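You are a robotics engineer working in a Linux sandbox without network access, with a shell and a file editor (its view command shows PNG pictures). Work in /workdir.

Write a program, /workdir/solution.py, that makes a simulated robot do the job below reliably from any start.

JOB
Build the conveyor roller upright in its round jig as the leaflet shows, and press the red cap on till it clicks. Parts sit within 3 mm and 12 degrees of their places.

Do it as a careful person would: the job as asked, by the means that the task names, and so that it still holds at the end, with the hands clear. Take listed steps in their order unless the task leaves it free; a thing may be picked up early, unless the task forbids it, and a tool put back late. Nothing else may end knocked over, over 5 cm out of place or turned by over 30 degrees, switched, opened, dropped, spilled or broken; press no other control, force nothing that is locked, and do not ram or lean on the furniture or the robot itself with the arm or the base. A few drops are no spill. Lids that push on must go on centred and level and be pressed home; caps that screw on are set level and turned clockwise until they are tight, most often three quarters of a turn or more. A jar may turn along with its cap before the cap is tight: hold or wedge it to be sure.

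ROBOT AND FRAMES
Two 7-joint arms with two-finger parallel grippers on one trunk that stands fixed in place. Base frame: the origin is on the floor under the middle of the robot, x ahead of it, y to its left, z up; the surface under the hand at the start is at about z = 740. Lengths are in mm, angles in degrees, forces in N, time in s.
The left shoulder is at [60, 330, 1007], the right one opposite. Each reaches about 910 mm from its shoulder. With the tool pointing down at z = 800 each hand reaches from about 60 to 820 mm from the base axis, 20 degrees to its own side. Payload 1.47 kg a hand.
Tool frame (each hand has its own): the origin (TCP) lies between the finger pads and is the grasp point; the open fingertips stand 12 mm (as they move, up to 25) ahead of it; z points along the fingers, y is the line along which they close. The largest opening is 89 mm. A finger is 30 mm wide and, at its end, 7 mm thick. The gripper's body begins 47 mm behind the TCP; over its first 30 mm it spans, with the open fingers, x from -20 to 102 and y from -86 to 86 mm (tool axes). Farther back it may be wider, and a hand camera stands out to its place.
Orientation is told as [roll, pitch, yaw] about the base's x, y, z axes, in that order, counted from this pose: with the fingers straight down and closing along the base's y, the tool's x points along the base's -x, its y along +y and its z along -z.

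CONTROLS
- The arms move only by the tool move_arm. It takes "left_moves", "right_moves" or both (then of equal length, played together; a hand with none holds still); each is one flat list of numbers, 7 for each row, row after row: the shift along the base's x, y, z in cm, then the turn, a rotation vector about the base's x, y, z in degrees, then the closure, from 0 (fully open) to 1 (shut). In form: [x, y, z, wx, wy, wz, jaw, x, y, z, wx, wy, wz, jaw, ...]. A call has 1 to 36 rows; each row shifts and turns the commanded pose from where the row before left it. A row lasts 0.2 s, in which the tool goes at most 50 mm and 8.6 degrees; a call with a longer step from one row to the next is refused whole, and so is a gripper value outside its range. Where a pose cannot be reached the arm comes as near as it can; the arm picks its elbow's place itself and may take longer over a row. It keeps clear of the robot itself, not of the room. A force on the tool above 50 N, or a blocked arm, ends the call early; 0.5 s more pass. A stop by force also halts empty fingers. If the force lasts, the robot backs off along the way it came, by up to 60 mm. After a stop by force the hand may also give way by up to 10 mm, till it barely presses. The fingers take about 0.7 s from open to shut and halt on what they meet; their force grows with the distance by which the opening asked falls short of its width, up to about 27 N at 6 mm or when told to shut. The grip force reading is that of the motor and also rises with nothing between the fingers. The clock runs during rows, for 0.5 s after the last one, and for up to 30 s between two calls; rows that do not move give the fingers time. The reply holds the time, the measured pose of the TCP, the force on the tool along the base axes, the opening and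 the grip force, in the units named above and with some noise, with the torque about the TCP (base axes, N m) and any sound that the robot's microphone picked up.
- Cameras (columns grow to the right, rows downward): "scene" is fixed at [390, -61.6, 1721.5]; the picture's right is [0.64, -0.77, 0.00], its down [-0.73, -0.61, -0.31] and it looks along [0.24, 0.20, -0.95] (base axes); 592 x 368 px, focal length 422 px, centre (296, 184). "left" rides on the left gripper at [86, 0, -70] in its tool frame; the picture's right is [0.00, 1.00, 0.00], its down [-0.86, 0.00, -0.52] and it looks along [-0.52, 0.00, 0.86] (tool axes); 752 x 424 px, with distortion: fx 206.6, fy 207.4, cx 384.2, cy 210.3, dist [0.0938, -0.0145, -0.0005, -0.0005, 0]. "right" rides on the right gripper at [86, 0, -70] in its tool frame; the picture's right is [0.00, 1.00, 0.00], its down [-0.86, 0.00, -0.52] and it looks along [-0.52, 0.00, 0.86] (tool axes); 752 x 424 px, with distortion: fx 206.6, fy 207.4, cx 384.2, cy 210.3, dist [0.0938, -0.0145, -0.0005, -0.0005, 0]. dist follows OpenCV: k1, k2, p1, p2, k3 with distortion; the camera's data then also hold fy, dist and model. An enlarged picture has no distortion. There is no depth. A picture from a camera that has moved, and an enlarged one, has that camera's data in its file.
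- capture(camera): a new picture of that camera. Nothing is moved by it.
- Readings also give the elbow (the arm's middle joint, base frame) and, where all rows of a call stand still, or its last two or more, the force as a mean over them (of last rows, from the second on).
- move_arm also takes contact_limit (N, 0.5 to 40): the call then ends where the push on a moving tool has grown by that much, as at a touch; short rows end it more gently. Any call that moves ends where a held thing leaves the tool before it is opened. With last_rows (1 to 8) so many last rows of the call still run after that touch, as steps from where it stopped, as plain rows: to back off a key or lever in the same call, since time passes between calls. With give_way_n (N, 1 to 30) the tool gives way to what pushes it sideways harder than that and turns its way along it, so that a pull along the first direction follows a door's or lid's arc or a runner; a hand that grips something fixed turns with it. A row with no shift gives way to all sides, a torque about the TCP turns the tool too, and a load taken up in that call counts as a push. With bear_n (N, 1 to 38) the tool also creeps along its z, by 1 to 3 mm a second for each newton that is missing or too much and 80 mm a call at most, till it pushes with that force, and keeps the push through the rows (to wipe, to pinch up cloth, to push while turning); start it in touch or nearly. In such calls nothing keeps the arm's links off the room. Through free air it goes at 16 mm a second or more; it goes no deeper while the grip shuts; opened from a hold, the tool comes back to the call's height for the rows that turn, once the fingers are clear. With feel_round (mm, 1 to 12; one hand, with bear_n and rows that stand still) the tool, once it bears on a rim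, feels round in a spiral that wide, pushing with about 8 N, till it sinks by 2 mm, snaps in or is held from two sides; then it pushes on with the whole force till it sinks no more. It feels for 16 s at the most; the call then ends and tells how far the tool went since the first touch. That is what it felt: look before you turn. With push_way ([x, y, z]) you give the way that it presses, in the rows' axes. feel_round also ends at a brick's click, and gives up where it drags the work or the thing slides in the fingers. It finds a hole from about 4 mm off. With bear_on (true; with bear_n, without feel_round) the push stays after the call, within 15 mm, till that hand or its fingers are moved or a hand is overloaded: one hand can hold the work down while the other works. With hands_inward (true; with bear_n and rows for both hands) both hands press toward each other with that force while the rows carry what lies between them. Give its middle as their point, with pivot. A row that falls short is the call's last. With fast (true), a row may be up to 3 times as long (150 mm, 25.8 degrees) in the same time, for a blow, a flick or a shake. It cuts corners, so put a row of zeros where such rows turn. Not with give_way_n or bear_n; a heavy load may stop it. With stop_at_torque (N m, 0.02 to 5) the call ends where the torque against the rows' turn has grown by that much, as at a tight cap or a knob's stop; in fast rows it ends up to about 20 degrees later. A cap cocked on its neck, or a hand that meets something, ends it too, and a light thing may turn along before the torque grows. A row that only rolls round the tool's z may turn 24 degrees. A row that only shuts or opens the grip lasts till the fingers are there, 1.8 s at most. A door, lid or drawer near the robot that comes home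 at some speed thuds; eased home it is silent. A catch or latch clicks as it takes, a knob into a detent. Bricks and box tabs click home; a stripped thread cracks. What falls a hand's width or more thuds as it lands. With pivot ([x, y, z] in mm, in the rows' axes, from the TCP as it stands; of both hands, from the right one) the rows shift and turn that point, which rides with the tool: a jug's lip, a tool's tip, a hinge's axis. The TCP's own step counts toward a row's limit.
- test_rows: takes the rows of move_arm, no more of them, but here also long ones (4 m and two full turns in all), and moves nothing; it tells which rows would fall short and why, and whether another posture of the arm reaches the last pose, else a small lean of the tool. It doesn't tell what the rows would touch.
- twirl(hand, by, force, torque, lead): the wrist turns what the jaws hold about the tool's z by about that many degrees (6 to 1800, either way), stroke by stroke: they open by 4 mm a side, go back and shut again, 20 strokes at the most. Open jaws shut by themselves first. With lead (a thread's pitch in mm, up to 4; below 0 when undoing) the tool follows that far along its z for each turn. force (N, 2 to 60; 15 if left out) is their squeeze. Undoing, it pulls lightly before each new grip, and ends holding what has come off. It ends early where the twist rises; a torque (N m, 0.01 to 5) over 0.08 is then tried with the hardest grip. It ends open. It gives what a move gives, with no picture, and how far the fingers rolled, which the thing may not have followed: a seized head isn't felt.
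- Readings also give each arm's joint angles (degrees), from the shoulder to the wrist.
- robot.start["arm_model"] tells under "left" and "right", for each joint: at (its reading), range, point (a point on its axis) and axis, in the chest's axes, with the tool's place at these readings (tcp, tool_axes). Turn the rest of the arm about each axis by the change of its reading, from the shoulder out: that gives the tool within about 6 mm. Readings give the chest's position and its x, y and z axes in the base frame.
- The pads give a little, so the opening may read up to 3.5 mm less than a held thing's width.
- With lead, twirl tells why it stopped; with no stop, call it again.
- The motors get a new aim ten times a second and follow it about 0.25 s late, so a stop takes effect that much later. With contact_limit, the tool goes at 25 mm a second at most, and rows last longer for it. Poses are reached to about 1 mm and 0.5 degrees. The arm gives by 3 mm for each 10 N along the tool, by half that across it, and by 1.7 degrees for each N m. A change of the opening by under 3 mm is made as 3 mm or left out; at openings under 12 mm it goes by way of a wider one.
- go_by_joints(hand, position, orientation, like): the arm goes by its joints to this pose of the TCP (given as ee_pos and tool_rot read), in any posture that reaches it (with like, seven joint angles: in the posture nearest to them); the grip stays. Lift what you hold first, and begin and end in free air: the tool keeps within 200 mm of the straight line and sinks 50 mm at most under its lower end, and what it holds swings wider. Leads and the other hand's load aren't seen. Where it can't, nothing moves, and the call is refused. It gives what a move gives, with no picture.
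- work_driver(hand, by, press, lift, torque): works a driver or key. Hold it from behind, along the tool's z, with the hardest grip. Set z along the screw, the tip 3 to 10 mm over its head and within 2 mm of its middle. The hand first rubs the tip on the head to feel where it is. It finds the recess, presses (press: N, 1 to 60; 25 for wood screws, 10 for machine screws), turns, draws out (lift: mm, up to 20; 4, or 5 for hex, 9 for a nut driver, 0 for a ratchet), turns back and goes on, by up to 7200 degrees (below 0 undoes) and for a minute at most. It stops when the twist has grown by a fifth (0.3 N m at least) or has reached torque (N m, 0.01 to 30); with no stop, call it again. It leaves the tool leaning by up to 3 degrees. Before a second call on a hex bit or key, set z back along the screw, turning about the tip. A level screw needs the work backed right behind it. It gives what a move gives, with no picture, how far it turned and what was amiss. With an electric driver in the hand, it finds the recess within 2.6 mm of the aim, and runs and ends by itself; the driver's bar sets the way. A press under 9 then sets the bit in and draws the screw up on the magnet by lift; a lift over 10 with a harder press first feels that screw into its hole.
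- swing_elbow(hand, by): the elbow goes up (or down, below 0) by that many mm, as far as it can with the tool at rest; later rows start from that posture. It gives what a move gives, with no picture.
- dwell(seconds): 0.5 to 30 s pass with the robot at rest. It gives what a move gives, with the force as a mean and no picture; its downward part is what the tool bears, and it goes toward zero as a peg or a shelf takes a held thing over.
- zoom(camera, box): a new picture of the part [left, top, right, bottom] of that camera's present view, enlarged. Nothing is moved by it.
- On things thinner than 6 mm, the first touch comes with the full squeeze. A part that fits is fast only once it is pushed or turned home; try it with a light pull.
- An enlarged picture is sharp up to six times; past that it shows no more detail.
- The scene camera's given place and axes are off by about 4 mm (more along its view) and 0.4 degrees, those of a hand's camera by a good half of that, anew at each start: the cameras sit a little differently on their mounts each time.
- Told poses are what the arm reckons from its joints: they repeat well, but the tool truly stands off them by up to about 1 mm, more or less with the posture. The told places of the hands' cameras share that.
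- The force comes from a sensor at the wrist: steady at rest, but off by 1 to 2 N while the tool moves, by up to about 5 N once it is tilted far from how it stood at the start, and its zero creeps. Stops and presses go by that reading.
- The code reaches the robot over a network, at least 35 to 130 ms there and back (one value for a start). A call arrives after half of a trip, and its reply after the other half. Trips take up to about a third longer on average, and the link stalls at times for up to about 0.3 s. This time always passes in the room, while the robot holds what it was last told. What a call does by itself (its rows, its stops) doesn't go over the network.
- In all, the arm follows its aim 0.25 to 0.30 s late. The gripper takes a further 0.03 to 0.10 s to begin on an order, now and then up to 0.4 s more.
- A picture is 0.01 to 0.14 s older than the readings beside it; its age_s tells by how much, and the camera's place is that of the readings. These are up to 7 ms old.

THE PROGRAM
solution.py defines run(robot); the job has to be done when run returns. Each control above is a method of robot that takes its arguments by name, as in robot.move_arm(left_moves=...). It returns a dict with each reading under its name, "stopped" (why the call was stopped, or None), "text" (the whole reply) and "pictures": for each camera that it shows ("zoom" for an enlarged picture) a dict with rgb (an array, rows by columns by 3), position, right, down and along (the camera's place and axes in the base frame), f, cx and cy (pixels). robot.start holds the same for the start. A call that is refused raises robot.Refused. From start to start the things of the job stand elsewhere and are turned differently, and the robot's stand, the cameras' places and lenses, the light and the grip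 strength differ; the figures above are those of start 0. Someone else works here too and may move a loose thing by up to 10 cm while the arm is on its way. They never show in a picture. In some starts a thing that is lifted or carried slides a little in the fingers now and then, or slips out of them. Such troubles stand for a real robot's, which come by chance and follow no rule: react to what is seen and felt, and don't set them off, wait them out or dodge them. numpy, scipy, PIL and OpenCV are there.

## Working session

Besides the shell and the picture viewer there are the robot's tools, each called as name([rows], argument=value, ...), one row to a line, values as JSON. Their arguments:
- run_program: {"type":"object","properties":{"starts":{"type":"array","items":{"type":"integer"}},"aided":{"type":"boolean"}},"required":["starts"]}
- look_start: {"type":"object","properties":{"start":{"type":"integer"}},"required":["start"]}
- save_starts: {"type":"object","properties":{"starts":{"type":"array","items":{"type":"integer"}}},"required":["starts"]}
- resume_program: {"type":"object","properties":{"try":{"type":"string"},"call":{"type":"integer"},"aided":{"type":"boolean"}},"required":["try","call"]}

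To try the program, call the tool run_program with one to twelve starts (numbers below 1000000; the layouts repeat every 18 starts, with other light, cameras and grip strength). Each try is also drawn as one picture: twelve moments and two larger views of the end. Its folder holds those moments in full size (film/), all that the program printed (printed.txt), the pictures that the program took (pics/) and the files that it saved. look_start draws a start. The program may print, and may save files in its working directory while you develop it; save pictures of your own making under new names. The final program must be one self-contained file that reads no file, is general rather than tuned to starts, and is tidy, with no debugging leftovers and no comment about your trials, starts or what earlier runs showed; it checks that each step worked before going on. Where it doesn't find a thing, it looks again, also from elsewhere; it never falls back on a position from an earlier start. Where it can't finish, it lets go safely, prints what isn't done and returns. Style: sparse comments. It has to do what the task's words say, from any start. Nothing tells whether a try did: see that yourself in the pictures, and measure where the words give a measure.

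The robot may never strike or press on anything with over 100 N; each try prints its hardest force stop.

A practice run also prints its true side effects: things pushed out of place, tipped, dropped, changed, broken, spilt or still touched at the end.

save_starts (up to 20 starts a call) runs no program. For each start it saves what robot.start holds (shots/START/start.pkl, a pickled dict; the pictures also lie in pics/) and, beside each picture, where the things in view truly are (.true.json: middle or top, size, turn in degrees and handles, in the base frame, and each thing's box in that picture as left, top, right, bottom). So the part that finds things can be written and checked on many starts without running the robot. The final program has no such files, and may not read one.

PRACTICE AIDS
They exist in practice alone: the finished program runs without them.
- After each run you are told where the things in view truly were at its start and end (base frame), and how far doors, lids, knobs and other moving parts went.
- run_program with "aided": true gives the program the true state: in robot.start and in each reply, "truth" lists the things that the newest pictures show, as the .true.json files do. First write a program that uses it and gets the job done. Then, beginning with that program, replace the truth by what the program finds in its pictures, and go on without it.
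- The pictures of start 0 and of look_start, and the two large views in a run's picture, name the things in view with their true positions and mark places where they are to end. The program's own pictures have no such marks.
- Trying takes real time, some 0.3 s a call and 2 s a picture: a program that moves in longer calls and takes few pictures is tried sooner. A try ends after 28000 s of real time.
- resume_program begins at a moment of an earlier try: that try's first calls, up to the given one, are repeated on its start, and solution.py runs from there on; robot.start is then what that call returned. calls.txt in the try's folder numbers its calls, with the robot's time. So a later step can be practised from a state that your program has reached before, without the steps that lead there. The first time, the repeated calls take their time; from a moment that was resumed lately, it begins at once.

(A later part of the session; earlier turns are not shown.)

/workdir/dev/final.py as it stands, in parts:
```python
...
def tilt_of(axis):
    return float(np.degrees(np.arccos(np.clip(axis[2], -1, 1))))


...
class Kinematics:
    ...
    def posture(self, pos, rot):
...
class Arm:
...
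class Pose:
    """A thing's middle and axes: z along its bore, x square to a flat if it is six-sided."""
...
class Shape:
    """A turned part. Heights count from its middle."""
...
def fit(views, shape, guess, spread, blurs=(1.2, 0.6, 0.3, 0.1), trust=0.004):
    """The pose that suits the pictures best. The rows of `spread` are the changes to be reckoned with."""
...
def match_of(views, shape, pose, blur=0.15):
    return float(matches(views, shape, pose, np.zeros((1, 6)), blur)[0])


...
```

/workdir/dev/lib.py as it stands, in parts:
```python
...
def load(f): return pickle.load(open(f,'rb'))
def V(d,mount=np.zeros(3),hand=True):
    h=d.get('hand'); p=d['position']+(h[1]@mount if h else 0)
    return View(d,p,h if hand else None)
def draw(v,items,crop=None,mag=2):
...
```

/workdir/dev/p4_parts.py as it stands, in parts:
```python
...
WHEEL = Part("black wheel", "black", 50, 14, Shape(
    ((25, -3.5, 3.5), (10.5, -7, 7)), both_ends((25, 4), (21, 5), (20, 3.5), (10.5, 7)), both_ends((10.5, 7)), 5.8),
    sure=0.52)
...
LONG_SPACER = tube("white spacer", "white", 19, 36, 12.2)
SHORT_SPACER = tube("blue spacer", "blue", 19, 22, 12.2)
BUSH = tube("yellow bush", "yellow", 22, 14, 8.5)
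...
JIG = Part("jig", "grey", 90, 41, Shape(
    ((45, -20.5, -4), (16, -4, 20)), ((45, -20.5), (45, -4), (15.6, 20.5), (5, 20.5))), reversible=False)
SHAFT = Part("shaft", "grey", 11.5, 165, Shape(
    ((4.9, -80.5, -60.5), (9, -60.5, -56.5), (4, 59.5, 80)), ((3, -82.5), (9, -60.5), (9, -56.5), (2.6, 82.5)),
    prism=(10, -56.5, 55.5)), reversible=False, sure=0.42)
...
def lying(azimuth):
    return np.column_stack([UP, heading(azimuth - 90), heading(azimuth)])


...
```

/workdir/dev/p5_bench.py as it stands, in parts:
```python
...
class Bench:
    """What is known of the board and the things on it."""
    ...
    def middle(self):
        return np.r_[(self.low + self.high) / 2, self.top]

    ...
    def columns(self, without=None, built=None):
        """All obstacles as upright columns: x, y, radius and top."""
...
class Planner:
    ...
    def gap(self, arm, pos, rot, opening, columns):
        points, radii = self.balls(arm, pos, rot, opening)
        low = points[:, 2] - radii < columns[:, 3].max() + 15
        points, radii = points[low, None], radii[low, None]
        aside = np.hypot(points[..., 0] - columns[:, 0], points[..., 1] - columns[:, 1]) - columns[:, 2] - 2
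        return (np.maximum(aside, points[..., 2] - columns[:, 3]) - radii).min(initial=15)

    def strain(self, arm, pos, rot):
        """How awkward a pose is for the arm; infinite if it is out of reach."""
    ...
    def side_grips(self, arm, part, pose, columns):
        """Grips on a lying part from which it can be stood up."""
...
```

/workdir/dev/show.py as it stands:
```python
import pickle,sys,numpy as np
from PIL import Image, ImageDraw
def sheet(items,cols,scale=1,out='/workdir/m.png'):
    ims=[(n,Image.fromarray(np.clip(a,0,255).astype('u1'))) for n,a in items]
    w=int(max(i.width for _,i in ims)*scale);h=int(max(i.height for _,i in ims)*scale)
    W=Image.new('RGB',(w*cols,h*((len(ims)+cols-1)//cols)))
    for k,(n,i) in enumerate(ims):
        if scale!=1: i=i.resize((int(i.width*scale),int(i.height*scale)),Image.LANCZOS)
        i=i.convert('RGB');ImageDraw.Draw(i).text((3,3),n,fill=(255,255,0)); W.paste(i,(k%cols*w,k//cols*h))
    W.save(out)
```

```bash
cd /workdir; cat runs/014_start0/log.txt | cut -c1-220 | head -150; cat dev/lib.py; ls runs/014_start0
```

```text
  18.9   14  calibrate ->  [[1.0, -0.2, 0.5], [0.0, 0.0, 0.0]]
  28.4   21  calibrate ->  [[1.0, -0.2, 0.5], [-2.5, 0.9, 1.0]]
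  28.4   21  survey
  51.7   38   measure_jig ->  Pose([709.8, 31.8, 767.2] tilt 0.0@0 spin 0.0 m 0.82) v6
  51.7   48   take_stock ->  board [525.4, -361.1] [825.1, 337.5] 746.7
		shaft Pose([600.4, -10.0, 763.6] tilt 90.0@-90 spin 0.1 m 0.40)
		black wheel Pose([723.6, 239.0, 753.7] tilt 3.9@49 spin 59.9 m 0.45)
		black wheel Pose([587.4, 183.6, 754.1] tilt 1.1@49 spin 60.0 m 0.44)
		black wheel Pose([666.5, 323.3, 753.8] tilt 6.1@-123 spin 59.8 m 0.41)
		white spacer Pose([560.6, 129.1, 764.9] tilt 3.6@83 spin 60.0 m 0.68)
		blue spacer Pose([560.1, -3.0, 757.7] tilt 0.8@68 spin 60.0 m 0.49)
		orange gear Pose([698.7, -198.7, 754.7] tilt 3.4@3 spin 60.0 m 0.14)
		yellow bush Pose([644.9, -101.3, 753.3] tilt 10.4@-131 spin 59.4 m 0.80)
		red cap Pose([541.5, -273.5, 753.6] tilt 1.1@-44 spin 0.0 m 0.67)
  51.7   49  add shaft
  51.7   49   pick shaft Pose([600.4, -10.0, 763.6] tilt 90.0@-90 spin 0.1 m 0.40)
  51.7   49    plan !! Setback('no hand can get at the shaft')
  51.7   49   pick !! Setback('no hand can get at the shaft')
  51.7   49   recover
  64.0   56    survey
  76.1   75     take_stock ->  board [525.7, -360.2] [825.4, 337.4] 746.7
		shaft Pose([601.8, -10.6, 765.4] tilt 89.9@-90 spin 59.6 m 0.42)
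		black wheel Pose([667.2, 322.6, 753.9] tilt 5.5@-104 spin 0.0 m 0.45)
		black wheel Pose([723.0, 237.9, 753.9] tilt 6.9@-121 spin 59.8 m 0.44)
		black wheel Pose([590.3, 180.7, 753.7] tilt 4.7@-88 spin 0.1 m 0.45)
		white spacer Pose([557.4, 131.7, 764.7] tilt 12.2@-22 spin 0.4 m 0.68)
		blue spacer Pose([560.1, -2.7, 757.6] tilt 0.9@100 spin 60.0 m 0.49)
		orange gear Pose([698.4, -198.4, 754.7] tilt 2.0@18 spin 0.0 m 0.14)
		yellow bush Pose([643.8, -102.0, 753.8] tilt 0.9@-153 spin 60.0 m 0.79)
		red cap Pose([541.3, -273.1, 753.6] tilt 1.3@-96 spin 60.0 m 0.67)
  89.2   83    measure_jig ->  Pose([709.8, 31.8, 767.2] tilt 0.0@0 spin 0.0 m 0.81) v9
  89.2   83   pick shaft Pose([601.8, -10.6, 765.4] tilt 89.9@-90 spin 59.6 m 0.42)
  89.2   83    plan -> Reach(left [602.0, -11.0, 780.0] az 270 lean 12 cost 132) 
  96.5   89    locate -> Pose([600.2, -13.0, 769.1] tilt 90.9@-90 spin 36.1 m 0.62) 
  96.5   89    plan !! Setback('no hand can get at the shaft')
  96.5   89   pick !! Setback('no hand can get at the shaft')
  96.5   89   recover
  98.2   90    survey
 106.5  106     take_stock ->  board [525.5, -360.9] [825.6, 337.7] 746.7
		shaft Pose([600.5, -13.5, 768.8] tilt 90.4@-90 spin 56.6 m 0.42)
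		black wheel Pose([723.5, 239.3, 753.6] tilt 4.1@-11 spin 0.1 m 0.50)
		black wheel Pose([667.4, 324.9, 753.7] tilt 5.4@36 spin 59.9 m 0.50)
		black wheel Pose([587.5, 184.3, 754.4] tilt 1.5@-32 spin 0.0 m 0.47)
		white spacer Pose([561.4, 126.0, 764.8] tilt 14.3@98 spin 0.2 m 0.69)
		blue spacer Pose([559.9, -2.9, 757.4] tilt 0.6@-19 spin 0.0 m 0.63)
		orange gear Pose([698.9, -198.3, 754.7] tilt 3.2@-20 spin 0.0 m 0.18)
		yellow bush Pose([643.5, -102.1, 753.4] tilt 1.0@-125 spin 60.0 m 0.75)
		red cap Pose([541.7, -272.1, 753.7] tilt 0.8@162 spin 60.0 m 0.68)
 121.3  115    measure_jig ->  Pose([709.7, 32.0, 767.2] tilt 0.0@0 spin 0.0 m 0.80) v13
 121.3  115   pick shaft Pose([600.5, -13.5, 768.8] tilt 90.4@-90 spin 56.6 m 0.42)
 121.3  115    plan !! Setback('no hand can get at the shaft')
 121.3  115   pick !! Setback('no hand can get at the shaft')
 121.3  115   recover
 122.4  116    survey
 134.0  133     take_stock ->  board [526.0, -360.2] [825.8, 337.7] 746.7
		shaft Pose([602.4, -10.3, 765.1] tilt 90.1@-90 spin 0.6 m 0.41)
		black wheel Pose([723.5, 239.6, 753.8] tilt 4.9@23 spin 59.9 m 0.50)
		black wheel Pose([588.1, 184.5, 754.3] tilt 1.9@-178 spin 60.0 m 0.48)
		black wheel Pose([666.8, 323.9, 753.9] tilt 6.6@-117 spin 59.9 m 0.42)
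		white spacer Pose([562.7, 129.3, 764.8] tilt 1.5@-62 spin 0.0 m 0.63)
		blue spacer Pose([560.0, -2.9, 757.4] tilt 0.2@-51 spin 60.0 m 0.63)
		orange gear Pose([698.8, -198.0, 754.7] tilt 3.1@-14 spin 0.0 m 0.15)
		yellow bush Pose([644.8, -99.8, 753.3] tilt 14.0@-106 spin 59.4 m 0.74)
		red cap Pose([541.4, -271.7, 753.7] tilt 2.1@55 spin 60.0 m 0.67)
 146.1  141    measure_jig ->  Pose([710.2, 32.1, 767.2] tilt 0.0@0 spin 0.0 m 0.80) v16
 146.1  141   pick shaft Pose([602.4, -10.3, 765.1] tilt 90.1@-90 spin 0.6 m 0.41)
 146.1  141    plan -> Reach(left [602.0, -11.0, 780.0] az 270 lean 12 cost 129) 
 153.5  147    locate -> Pose([600.1, -12.6, 768.3] tilt 91.1@-90 spin 43.5 m 0.62) 
 153.5  147    plan !! Setback('no hand can get at the shaft')
 153.5  147   pick !! Setback('no hand can get at the shaft')
 153.5  147   recover
 155.1  148    survey
 163.8  165     take_stock ->  board [525.4, -360.6] [825.2, 337.4] 746.7
		shaft Pose([598.9, -13.7, 762.0] tilt 89.6@90 spin 58.6 m 0.40)
		black wheel Pose([587.5, 183.6, 754.5] tilt 2.0@78 spin 60.0 m 0.51)
		black wheel Pose([723.3, 239.1, 753.8] tilt 4.1@25 spin 60.0 m 0.48)
		black wheel Pose([666.6, 323.4, 753.8] tilt 6.5@-113 spin 59.8 m 0.44)
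		white spacer Pose([562.2, 129.4, 764.7] tilt 2.0@-61 spin 0.0 m 0.63)
		blue spacer Pose([559.9, -2.9, 757.6] tilt 0.4@107 spin 0.0 m 0.52)
		orange gear Pose([698.0, -198.5, 754.7] tilt 4.4@3 spin 60.0 m 0.17)
		yellow bush Pose([644.6, -101.1, 753.2] tilt 10.8@-129 spin 59.3 m 0.75)
		red cap Pose([541.1, -272.0, 753.8] tilt 1.7@85 spin 0.0 m 0.64)
 177.6  174    measure_jig ->  Pose([709.6, 32.0, 767.2] tilt 0.0@0 spin 0.0 m 0.81) v20
 177.6  174   pick shaft Pose([598.9, -13.7, 762.0] tilt 89.6@90 spin 58.6 m 0.40)
 177.6  174    plan !! Setback('no hand can get at the shaft')
 177.6  174   pick !! Setback('no hand can get at the shaft')
 177.6  174   recover
 178.7  175    survey
 192.4  195     take_stock ->  board [525.4, -360.3] [825.3, 337.4] 746.7
		shaft Pose([602.5, -11.8, 767.9] tilt 90.0@-90 spin 59.9 m 0.42)
		black wheel Pose([667.4, 322.6, 753.9] tilt 6.1@-104 spin 60.0 m 0.45)
		black wheel Pose([723.0, 238.0, 753.9] tilt 6.9@-120 spin 59.8 m 0.43)
		black wheel Pose([590.1, 180.8, 753.6] tilt 5.1@-89 spin 0.0 m 0.45)
		white spacer Pose([557.6, 131.7, 764.7] tilt 12.0@-21 spin 0.3 m 0.66)
		blue spacer Pose([561.1, -2.9, 757.4] tilt 0.8@138 spin 0.0 m 0.48)
		orange gear Pose([698.0, -198.0, 754.6] tilt 3.7@6 spin 0.0 m 0.13)
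		yellow bush Pose([643.7, -101.8, 753.6] tilt 2.1@-153 spin 0.0 m 0.82)
		red cap Pose([541.1, -273.1, 753.6] tilt 0.8@-147 spin 0.0 m 0.67)
 205.8  204    measure_jig ->  Pose([709.9, 32.0, 767.2] tilt 0.0@0 spin 0.0 m 0.81) v23
 205.8  204   pick shaft Pose([602.5, -11.8, 767.9] tilt 90.0@-90 spin 59.9 m 0.42)
 205.8  204    plan -> Reach(left [603.0, -12.0, 782.0] az 270 lean 12 cost 134) 
 213.4  211    locate -> Pose([600.2, -13.4, 769.5] tilt 91.0@-90 spin 16.2 m 0.61) 
 213.4  211    plan -> Reach(left [600.0, -16.0, 783.0] az 270 lean 22 cost 144) 
 217.8  215    refine -> Pose([600.3, -11.3, 767.1] tilt 90.4@-90 spin 9.7 m 0.67) 
 230.1  226    look_in_hand -> view26 held [2.3, 0.0, 14.8] lean 68.0 roll -0.1 m 0.56 w 11.5
 230.1  226   way_on -> Reach(left [696.0, 37.0, 852.0] az 340 lean 68 cost 7) 
 230.1  226   stand_shaft Reach(left [696.0, 37.0, 852.0] az 340 lean 68 cost 7)
 238.0  234    measure_jig ->  Pose([709.1, 31.9, 767.2] tilt 0.0@0 spin 0.0 m 0.52) v27
 238.0  235    look_in_hand -> view28 held [2.0, 0.0, 15.0] lean 68.5 roll -0.2 m 0.49 w 11.5
 247.4  245       #133 left [695.8, 37.2, 851.7] F [0.8, -0.1, 0.9] w 11.5 stopped in row 27 (left hand): the force on the tool changed by as much as was asked; the commanded pose now l
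 255.9  253    measure_jig ->  Pose([709.4, 31.8, 767.2] tilt 0.0@0 spin 0.0 m 0.58) v29
 255.9  253   inspect -> Pose([709.6, 32.1, 848.3] tilt 0.3@30 spin 40.4 m 0.45) 
 255.9  253  add black wheel
 255.9  253   pick black wheel Pose([590.1, 180.8, 753.6] tilt 5.1@-89 spin 0.0 m 0.45)
 255.9  254    plan -> Reach(right [586.0, 176.0, 775.0] az 50 lean 47 cost 42) 
 265.3  261    locate -> Pose([588.6, 185.3, 753.8] tilt 0.3@-67 spin 57.9 m 0.71) 
 265.3  261    plan -> Reach(right [584.0, 180.0, 775.0] az 50 lean 47 cost 36) 
 269.0  264    refine -> Pose([588.5, 185.4, 753.7] tilt 0.0@5 spin 57.9 m 0.76) 
 280.9  275    look_in_hand -> view32 held [-12.4, -0.1, 20.7] lean 47.1 roll -0.4 m 0.74 w 49.3
 280.9  275   way_on -> Reach(right [704.0, 28.0, 826.0] az 34 lean 47 cost 10) 
 280.9  275   thread black wheel Reach(right [704.0, 28.0, 826.0] az 34 lean 47 cost 10)
 289.0  285    look_in_hand -> view33 held [-12.4, -0.1, 20.7] lean 46.9 roll -0.4 m 0.71 w 49.3
 289.0  285    measure_tip ->  Pose([709.7, 32.1, 930.7] tilt 0.0@0 spin 40.3 m 0.44) v34
 291.0  288    look_in_hand -> view35 held [-12.4, -0.1, 20.7] lean 47.0 roll -1.1 m 0.68 w 49.3
 291.0  288    measure_tip ->  Pose([709.8, 32.3, 930.5] tilt 0.0@0 spin 40.0 m 0.79) v35
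 306.7  307    slide_down -> True foot 796.3 seat 791.7
 314.9  313    measure_jig !! Setback('the jig is not where it was')
 314.9  313   inspect !! Setback('the jig is not where it was')
 314.9  313   recover
 315.8  314    survey
 326.0  324     take_stock ->  board [526.1, -360.6] [825.7, 338.2] 746.7
		black wheel Pose([723.7, 239.4, 753.7] tilt 4.3@-6 spin 0.0 m 0.49)
		black wheel Pose([667.6, 325.1, 753.7] tilt 4.7@35 spin 59.9 m 0.48)
		white spacer Pose([563.0, 130.1, 763.6] tilt 1.1@-82 spin 0.0 m 0.64)
		blue spacer Pose([560.3, -3.1, 757.5] tilt 0.6@-152 spin 0.0 m 0.62)
		orange gear Pose([699.1, -198.2, 754.7] tilt 3.1@-19 spin 0.0 m 0.18)
		yellow bush Pose([643.6, -102.2, 753.4] tilt 0.7@-106 spin 60.0 m 0.76)
		red cap Pose([542.0, -271.9, 753.7] tilt 0.8@156 spin 0.0 m 0.67)
 331.6  328    measure_jig !! Setback('the jig is not where it was')
 331.6  328   inspect !! Setback('the jig is not where it was')
 331.6  328   recover
 332.5  328    survey
 344.9  338    survey !! Setback('the jig is not in sight')
 344.9  338   recover !! Setback('the jig is not in sight')
 344.9  338   recover
 346.3  339    survey
 359.7  351     take_stock ->  board [525.5, -360.3] [825.6, 337.5] 746.7
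		black wheel Pose([723.8, 239.2, 753.6] tilt 3.9@36 spin 60.0 m 0.49)
		black wheel Pose([667.0, 323.2, 753.9] tilt 6.9@-128 spin 59.8 m 0.45)
		white spacer Pose([562.5, 129.1, 764.8] tilt 0.5@138 spin 60.0 m 0.63)
import glob,pickle,time
for _f in sorted(glob.glob('/workdir/dev/p[0-9]*.py')): exec(compile(open(_f).read(),_f,'exec'))
from show import sheet
np.set_printoptions(suppress=True,precision=2,linewidth=170)
def load(f): return pickle.load(open(f,'rb'))
def V(d,mount=np.zeros(3),hand=True):
    h=d.get('hand'); p=d['position']+(h[1]@mount if h else 0)
    return View(d,p,h if hand else None)
def draw(v,items,crop=None,mag=2):
    im=cv2.resize(v.rgb,None,fx=mag,fy=mag,interpolation=cv2.INTER_CUBIC).clip(0,255).astype('u1')
    for shape,pose in items:
        e=shape.outline((v.position-pose.middle)@pose.rot)[:,0]@pose.rot.T+pose.middle
        for p in v.project(e[v.shows(e)]): cv2.circle(im,tuple(np.round(((p+.5)*mag-.5)*8).astype(int)),8,(255,0,255),-1,cv2.LINE_AA,3)
    if crop:
        c=(v.project(items[0][1].middle)+.5)*mag; r=crop*v.scale(items[0][1].middle)*mag
        im=cv2.resize(cv2.getRectSubPix(im,(int(2*r),int(2*r)),tuple(map(float,c))),(300,300),interpolation=cv2.INTER_AREA)
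    return im
calls.txt
film
film.png
log.txt
pics
printed.txt
solution.py
views.pkl
```

```bash
cd /workdir/dev; cat > t8.py <<'E'
from lib import *
class R: pass
r=R(); r.start=load('../shots/0/start.pkl')
arms=[Arm(r,s) for s in ('left','right')]
b=Bench(); b.low=np.array([525.4,-361.]); b.high=np.array([825.,337.5]); b.top=746.7; b.jig=Pose(np.array([709.8,31.8,767.2]))
P=lambda *x:Pose(np.array(x,float))
b.loose=[(WHEEL,P(723,239,753.7)),(WHEEL,P(587,183,754)),(LONG_SPACER,P(560,129,765)),(SHORT_SPACER,P(560,-3,757.7)),(BUSH,P(644,-101,753))]
pl=Planner(b)
for m in ([600.4,-10,763.6],[600.2,-13,769.1],[600.3,-11.3,767.1]):
    pose=Pose(np.array(m),lying(-90)); cols=b.columns(pose)
    for arm in arms:
        for g in pl.side_grips(arm,SHAFT,pose,cols):
            print(m,arm.side,g.pos,round(tilt_of(-g.rot[:,2])),g.cost,pl.strain(arm,g.pos,g.rot),pl.gap(arm,g.pos,g.rot,g.opening,cols), arm.kinematics.posture(g.pos,g.rot)[1])
E
python3 t8.py
```

```text
[600.4, -10, 763.6] left [600.4  -13.05 777.35] 22 inf 91.00312276344906 -0.05604459346109536 8.209268922530894
[600.4, -10, 763.6] left [600.4  -10.58 778.1 ] 12 inf 59.38045298465559 -0.05504270666872557 4.534972176544258
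[600.4, -10, 763.6] left [600.4   -8.53 778.39] 4 inf 56.6283036247809 -0.04715490319907012 1.6987617083558877
[600.4, -10, 763.6] right [600.4  -13.05 777.35] 22 inf 112.55115208497094 -0.05604459346109536 13.832180197093386
[600.4, -10, 763.6] right [600.4  -10.58 778.1 ] 12 inf 116.38040993292199 -0.05504270666872557 6.702175017307645
[600.4, -10, 763.6] right [600.4   -8.53 778.39] 4 inf 119.37415216999395 -0.04715490319907012 1.9933161664751176
[600.2, -13, 769.1] left [600.2  -16.05 782.85] 22 inf 93.16350069751196 0.6405075796382107 10.05978107166326
[600.2, -13, 769.1] left [600.2  -13.58 783.6 ] 12 inf 61.42959948144171 0.3973798967861004 4.491499438036338
[600.2, -13, 769.1] left [600.2  -11.53 783.89] 4 inf 56.397189716077264 0.012855182023258749 1.6805123513357003
[600.2, -13, 769.1] right [600.2  -16.05 782.85] 22 inf 112.28675204425278 0.6405075796382107 13.762973011412292
[600.2, -13, 769.1] right [600.2  -13.58 783.6 ] 12 inf 116.13293888158468 0.3973798967861004 6.683499607942385
[600.2, -13, 769.1] right [600.2  -11.53 783.89] 4 inf 119.1410387457728 0.012855182023258749 1.989646888362297
[600.3, -11.3, 767.1] left [600.3  -14.35 780.85] 22 inf 91.9600148304803 0.032105610200961365 9.026916249623788
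[600.3, -11.3, 767.1] left [600.3  -11.88 781.6 ] 12 inf 60.29853832193055 0.03438227777401792 4.513775501133021
[600.3, -11.3, 767.1] left [600.3   -9.83 781.89] 4 inf 56.527373147232396 0.051835134653613224 1.6891680416331765
[600.3, -11.3, 767.1] right [600.3  -14.35 780.85] 22 inf 112.43722520401968 0.032105610200961365 13.779023357647542
[600.3, -11.3, 767.1] right [600.3  -11.88 781.6 ] 12 inf 116.2738856998374 0.03438227777401792 6.683313255007126
[600.3, -11.3, 767.1] right [600.3   -9.83 781.89] 4 inf 119.27389112548451 0.051835134653613224 1.988724149741208
```

View /workdir/runs/014_start0/film.png

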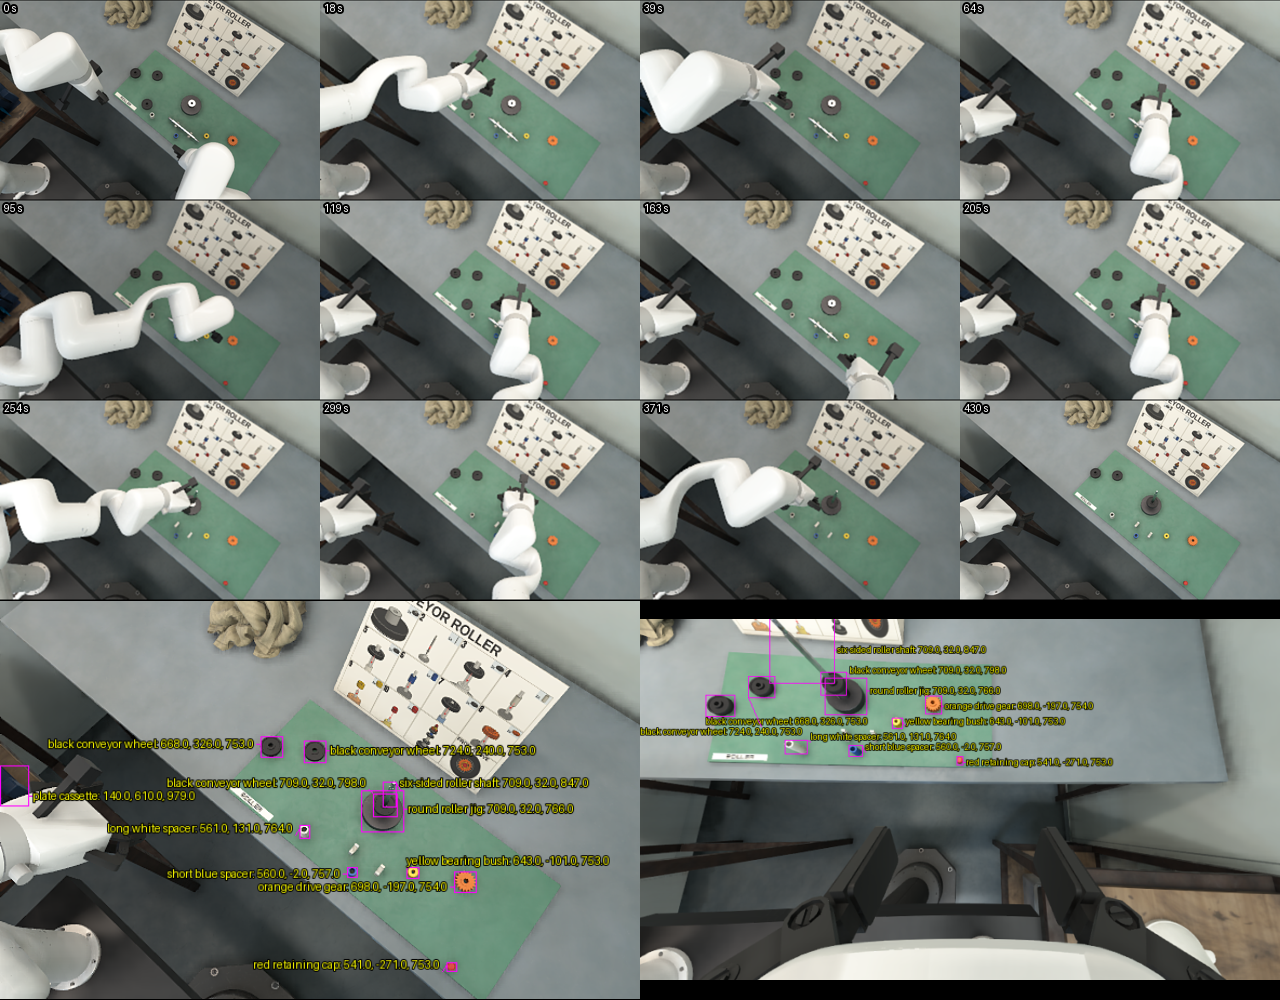

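```bash
cd /workdir/dev; cat > t9.py <<'E'
from lib import *
vs=load('../runs/014_start0/views.pkl'); print(len(vs))
jig=Pose(np.array([709.6,32,767.2]))
base=replace(JIG.shape,rings=JIG.shape.rings[:2])
base2=Shape(JIG.shape.barrels[:1],JIG.shape.rings[:2])
ims=[]
for k in [6,29,36,37,38,39,40,41]:
    v=V(vs[k])
    out=[]
    for sh in (JIG.shape,base,base2):
        p=fit([v],sh,jig,[3,3,0,0,0,0]); out.append(f"{p.middle} {p.match:.2f}")
    print(k,*out)
    ims.append(draw(v,[(base,p)],crop=70,mag=2))
    ims.append(draw(v,[(Shape((),((0.1,0),)),p)],crop=70,mag=2))
sheet(ims,4,1)
E
python3 t9.py
```

```text
54
6 [709.79  31.83 767.2 ] 0.82 [709.88  31.87 767.2 ] 0.73 [709.87  31.86 767.2 ] 0.75
29 [709.37  31.79 767.2 ] 0.58 [709.33  31.74 767.2 ] 0.68 [709.32  31.75 767.2 ] 0.71
36 [705.83  28.97 767.2 ] 0.30 [705.37  28.92 767.2 ] 0.45 [705.31  28.98 767.2 ] 0.49
37 [709.82  30.75 767.2 ] 0.36 [709.84  30.71 767.2 ] 0.55 [709.84  30.71 767.2 ] 0.66
38 [711.03  31.   767.2 ] 0.34 [711.02  30.99 767.2 ] 0.55 [711.04  31.   767.2 ] 0.66
39 [706.07  29.03 767.2 ] 0.30 [705.39  29.02 767.2 ] 0.46 [705.39  29.03 767.2 ] 0.50
40 [709.51  31.16 767.2 ] 0.32 [709.68  30.93 767.2 ] 0.52 [709.68  30.93 767.2 ] 0.62
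41 [710.63  31.4  767.2 ] 0.33 [710.57  31.23 767.2 ] 0.53 [710.59  31.27 767.2 ] 0.63Traceback (most recent call last):
  File "/workdir/dev/t9.py", line 15, in <module>
    sheet(ims,4,1)
    ~~~~~^^^^^^^^^
  File "/workdir/dev/show.py", line 4, in sheet
    ims=[(n,Image.fromarray(np.clip(a,0,255).astype('u1'))) for n,a in items]
                                                                ^^^
ValueError: too many values to unpack (expected 2)
```

View /workdir/m.png

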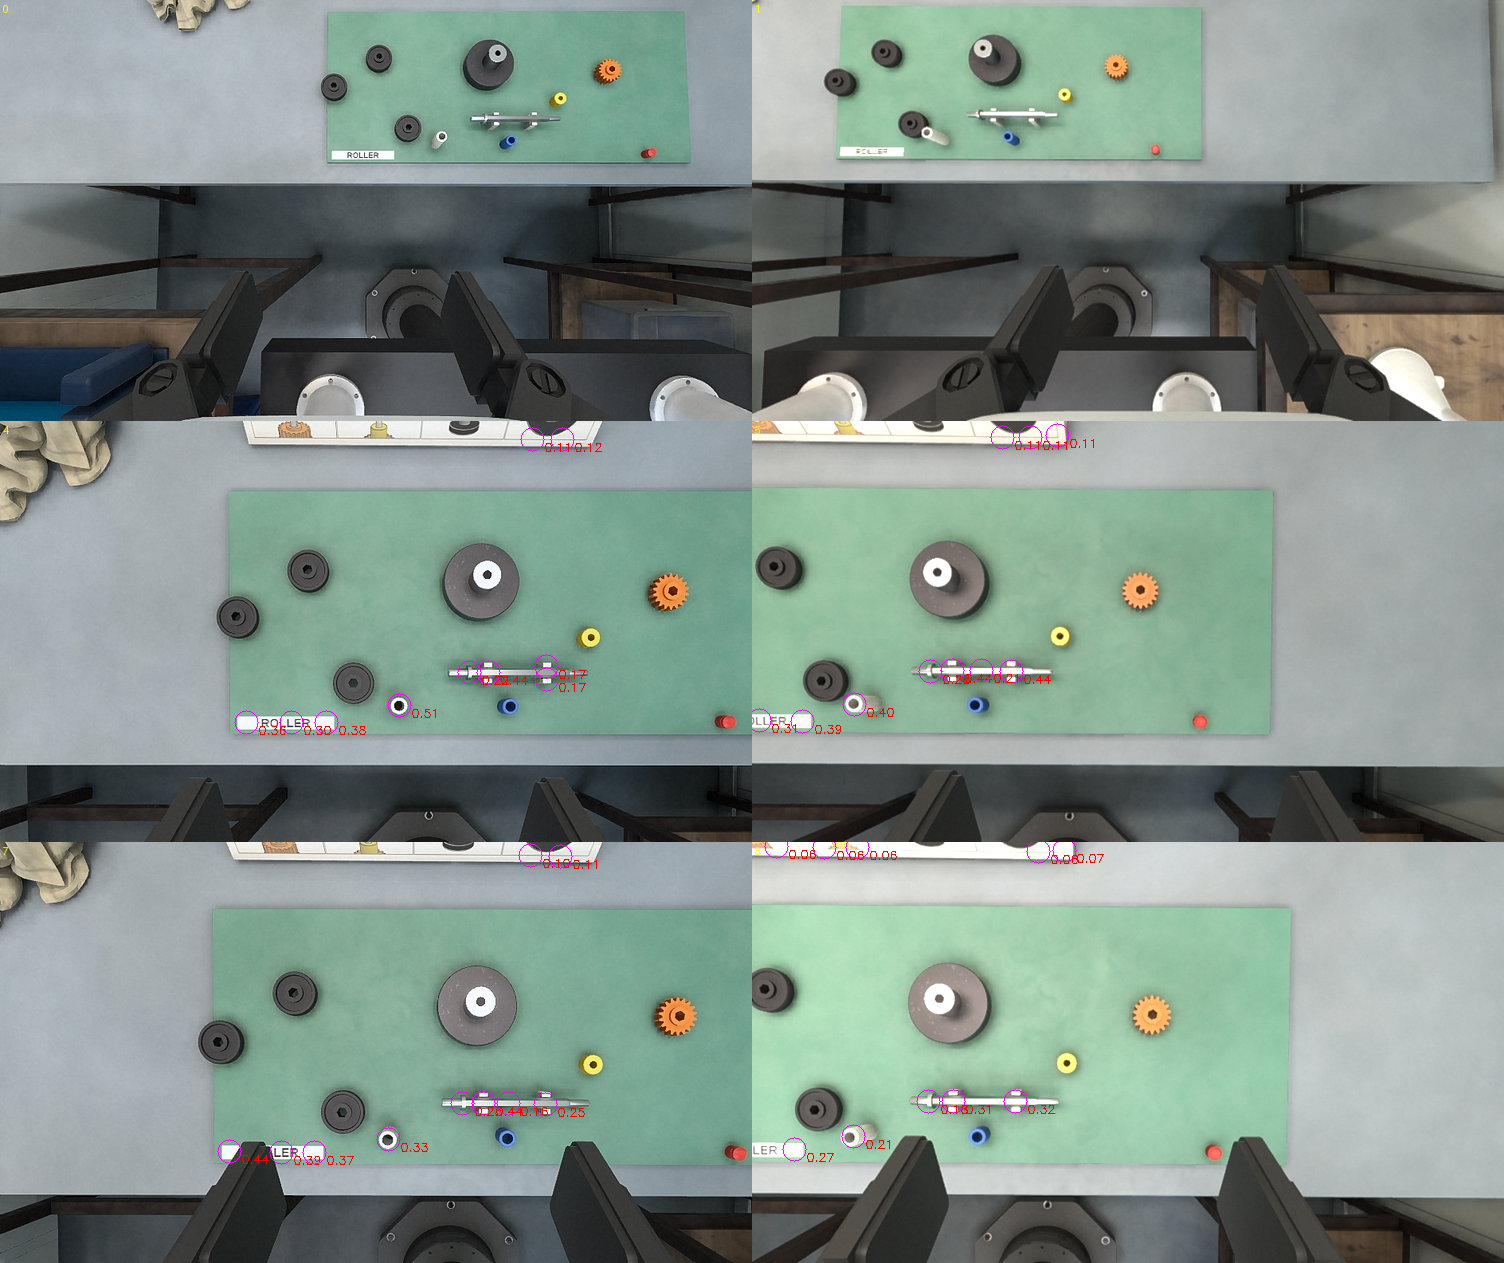

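```bash
cd /workdir/dev; cat > t9.py <<'E'
from lib import *
vs=load('../runs/014_start0/views.pkl'); print(len(vs))
jig=Pose(np.array([709.6,32,767.2]))
base2=Shape(JIG.shape.barrels[:1],JIG.shape.rings[:2])
ims=[]
for k in [29,36]:
    v=V(vs[k])
    p=fit([v],base2,jig,[3,3,0,0,0,0])
    ims.append((k,draw(v,[(base2,p)],mag=1)))
    ims.append((k,v.rgb))
    print(v.position,v.hand[0])
sheet(ims,2,1)
E
python3 t9.py
```

```text
54
[ 683.01   45.   1036.4 ] [675.7  47.7 924.9]
[ 620.95  -18.32 1121.27] [ 615.6  -20.8 1012.7]Traceback (most recent call last):
  File "/workdir/dev/t9.py", line 12, in <module>
    sheet(ims,2,1)
    ~~~~~^^^^^^^^^
  File "/workdir/dev/show.py", line 9, in sheet
    i=i.convert('RGB');ImageDraw.Draw(i).text((3,3),n,fill=(255,255,0)); W.paste(i,(k%cols*w,k//cols*h))
                       ~~~~~~~~~~~~~~~~~~~~~~^^^^^^^^^^^^^^^^^^^^^^^^^^
    for line in image_text._split(xy, anchor, align):
                ~~~~~~~~~~~~~~~~~^^^^^^^^^^^^^^^^^^^
    else self.text.split(b"\n")
         ^^^^^^^^^^^^^^^
AttributeError: 'int' object has no attribute 'split'
```

View /workdir/m.png

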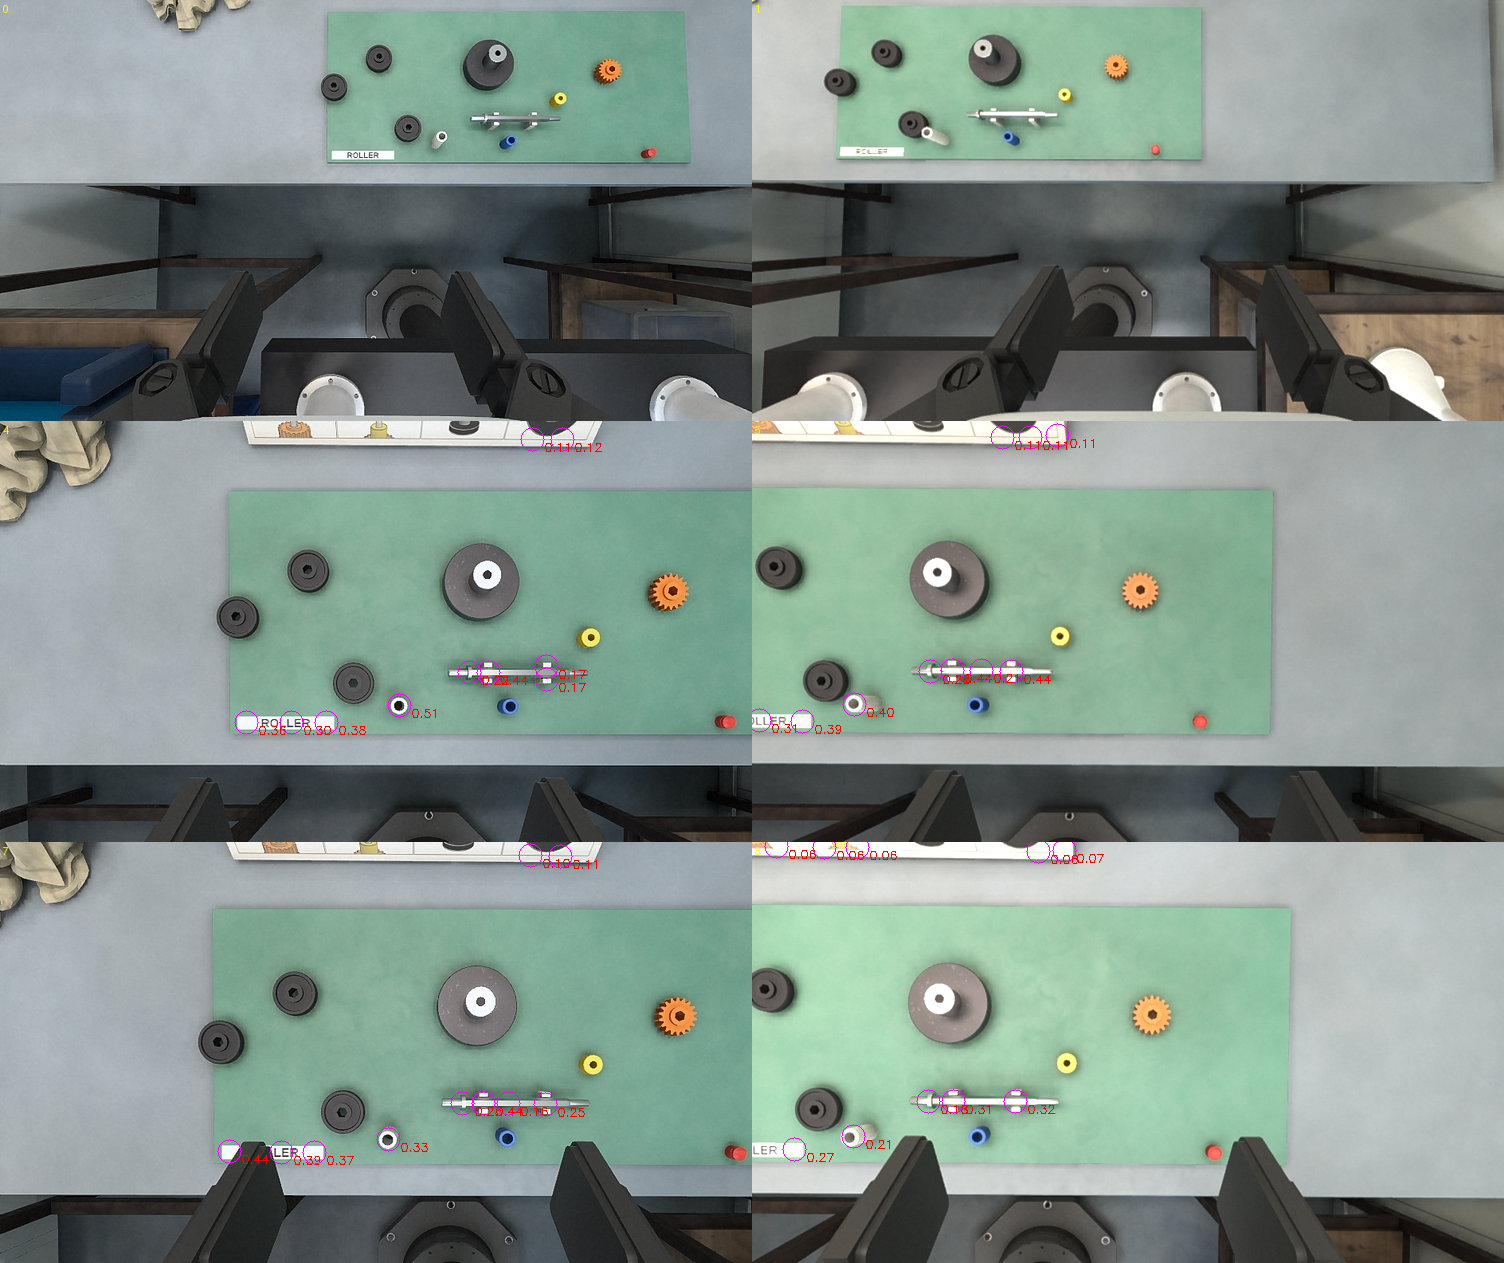

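```bash
cd /workdir/dev; sed -i 's/text((3,3),n,/text((3,3),str(n),/' show.py; python3 t9.py
```

```text
54
[ 683.01   45.   1036.4 ] [675.7  47.7 924.9]
[ 620.95  -18.32 1121.27] [ 615.6  -20.8 1012.7]
```

View /workdir/m.png

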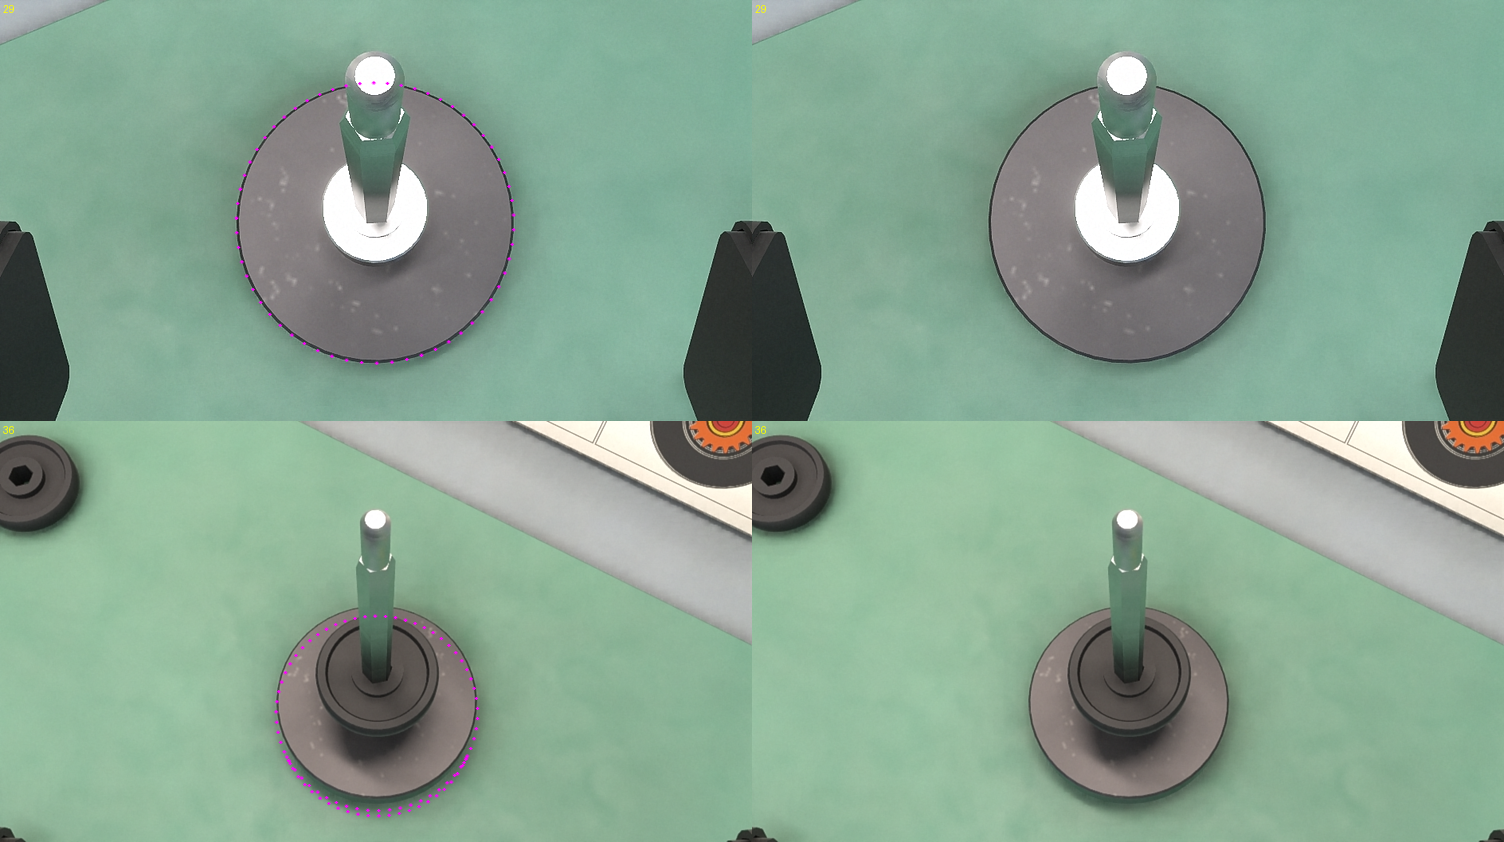

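```bash
cd /workdir/dev; cat > t9.py <<'E'
from lib import *
vs=load('../runs/014_start0/views.pkl'); print(len(vs))
jig=Pose(np.array([709.6,32,767.2]))
base2=Shape(JIG.shape.barrels[:1],JIG.shape.rings[:2])
rim=Shape((),((44.7,-4),))
rim2=Shape((),((44.4,-3.6),))
for k in [4,5,6,29]+list(range(36,54)):
    v=V(vs[k]); out=[]
    for sh in (base2,rim,rim2):
        p=fit([v],sh,jig,[3,3,0,0,0,0]); out.append(f"{p.middle[:2]} {p.match:.2f}")
    p=fit([v],rim,jig,[3,3,4,0,0,0])
    print(k,*out,round(match_of([v],base2,jig),2),p.middle,round(p.match,2))
E
python3 t9.py
```

```text
54
4 [710.04  31.17] 0.63 [709.71  30.58] 0.67 [709.56  30.71] 0.66 0.55 [709.89  30.49 766.71] 0.68
5 [710.88  30.81] 0.66 [711.03  30.49] 0.71 [710.54  30.62] 0.71 0.53 [711.38  31.42 765.51] 0.71
6 [709.87  31.86] 0.75 [710.11  32.44] 0.64 [709.82  32.45] 0.69 0.6 [707.94  30.39 773.13] 0.53
29 [709.32  31.75] 0.71 [708.98  31.26] 0.60 [709.31  31.2 ] 0.62 0.47 [709.39  31.12 766.23] 0.62
36 [705.31  28.98] 0.49 [704.86  28.91] 0.42 [710.41  31.69] 0.66 0.44 [703.42  28.07 781.71] 0.51
37 [709.84  30.71] 0.66 [709.55  30.8 ] 0.60 [709.62  30.92] 0.57 0.5 [708.96  31.5  768.55] 0.6
38 [711.04  31.  ] 0.66 [710.94  30.57] 0.60 [710.48  30.27] 0.57 0.38 [710.33  29.54 768.8 ] 0.61
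39 [705.39  29.03] 0.50 [704.56  29.15] 0.43 [704.57  28.87] 0.41 0.41 [703.52  28.07 781.64] 0.52
40 [709.68  30.93] 0.62 [709.9   31.03] 0.58 [709.93  31.24] 0.57 0.51 [709.84  31.14 767.45] 0.58
41 [710.59  31.27] 0.63 [710.1  30.7] 0.58 [710.05  30.38] 0.56 0.5 [710.17  30.92 766.95] 0.58
42 [710.19  31.09] 0.63 [710.16  30.98] 0.65 [710.02  31.07] 0.63 0.5 [710.27  30.56 766.54] 0.65
43 [710.63  31.62] 0.64 [710.33  31.45] 0.62 [710.38  31.13] 0.61 0.54 [710.45  31.57 766.9 ] 0.62
44 [705.85  29.5 ] 0.49 [704.57  29.16] 0.43 [704.52  28.86] 0.41 0.44 [703.6   28.01 781.87] 0.52
45 [708.06  30.17] 0.50 [709.96  30.55] 0.58 [709.66  30.42] 0.58 0.42 [710.02  30.47 766.78] 0.59
46 [709.79  31.43] 0.58 [710.1  31.4] 0.62 [709.66  31.25] 0.63 0.55 [710.12  32.01 765.55] 0.63
47 [709.82  30.48] 0.65 [709.56  30.55] 0.58 [709.5   30.58] 0.55 0.44 [708.9   31.71 769.76] 0.6
48 [710.79  31.07] 0.66 [710.36  30.72] 0.60 [710.24  30.47] 0.57 0.43 [710.27  30.56 767.46] 0.6
49 [705.53  29.17] 0.51 [704.97  29.16] 0.44 [704.98  28.62] 0.43 0.4 [703.24  27.9  782.95] 0.55
50 [709.93  31.04] 0.64 [709.76  31.2 ] 0.59 [709.65  31.3 ] 0.57 0.54 [709.61  31.37 767.61] 0.59
51 [710.69  31.73] 0.63 [710.39  31.08] 0.58 [710.46  30.81] 0.56 0.5 [710.21  30.68 767.79] 0.58
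52 [709.63  31.22] 0.63 [709.67  30.89] 0.66 [709.59  31.12] 0.63 0.56 [709.61  30.92 767.35] 0.66
53 [710.63  31.18] 0.64 [710.75  31.01] 0.63 [710.66  30.89] 0.61 0.52 [710.44  30.68 767.96] 0.63
```

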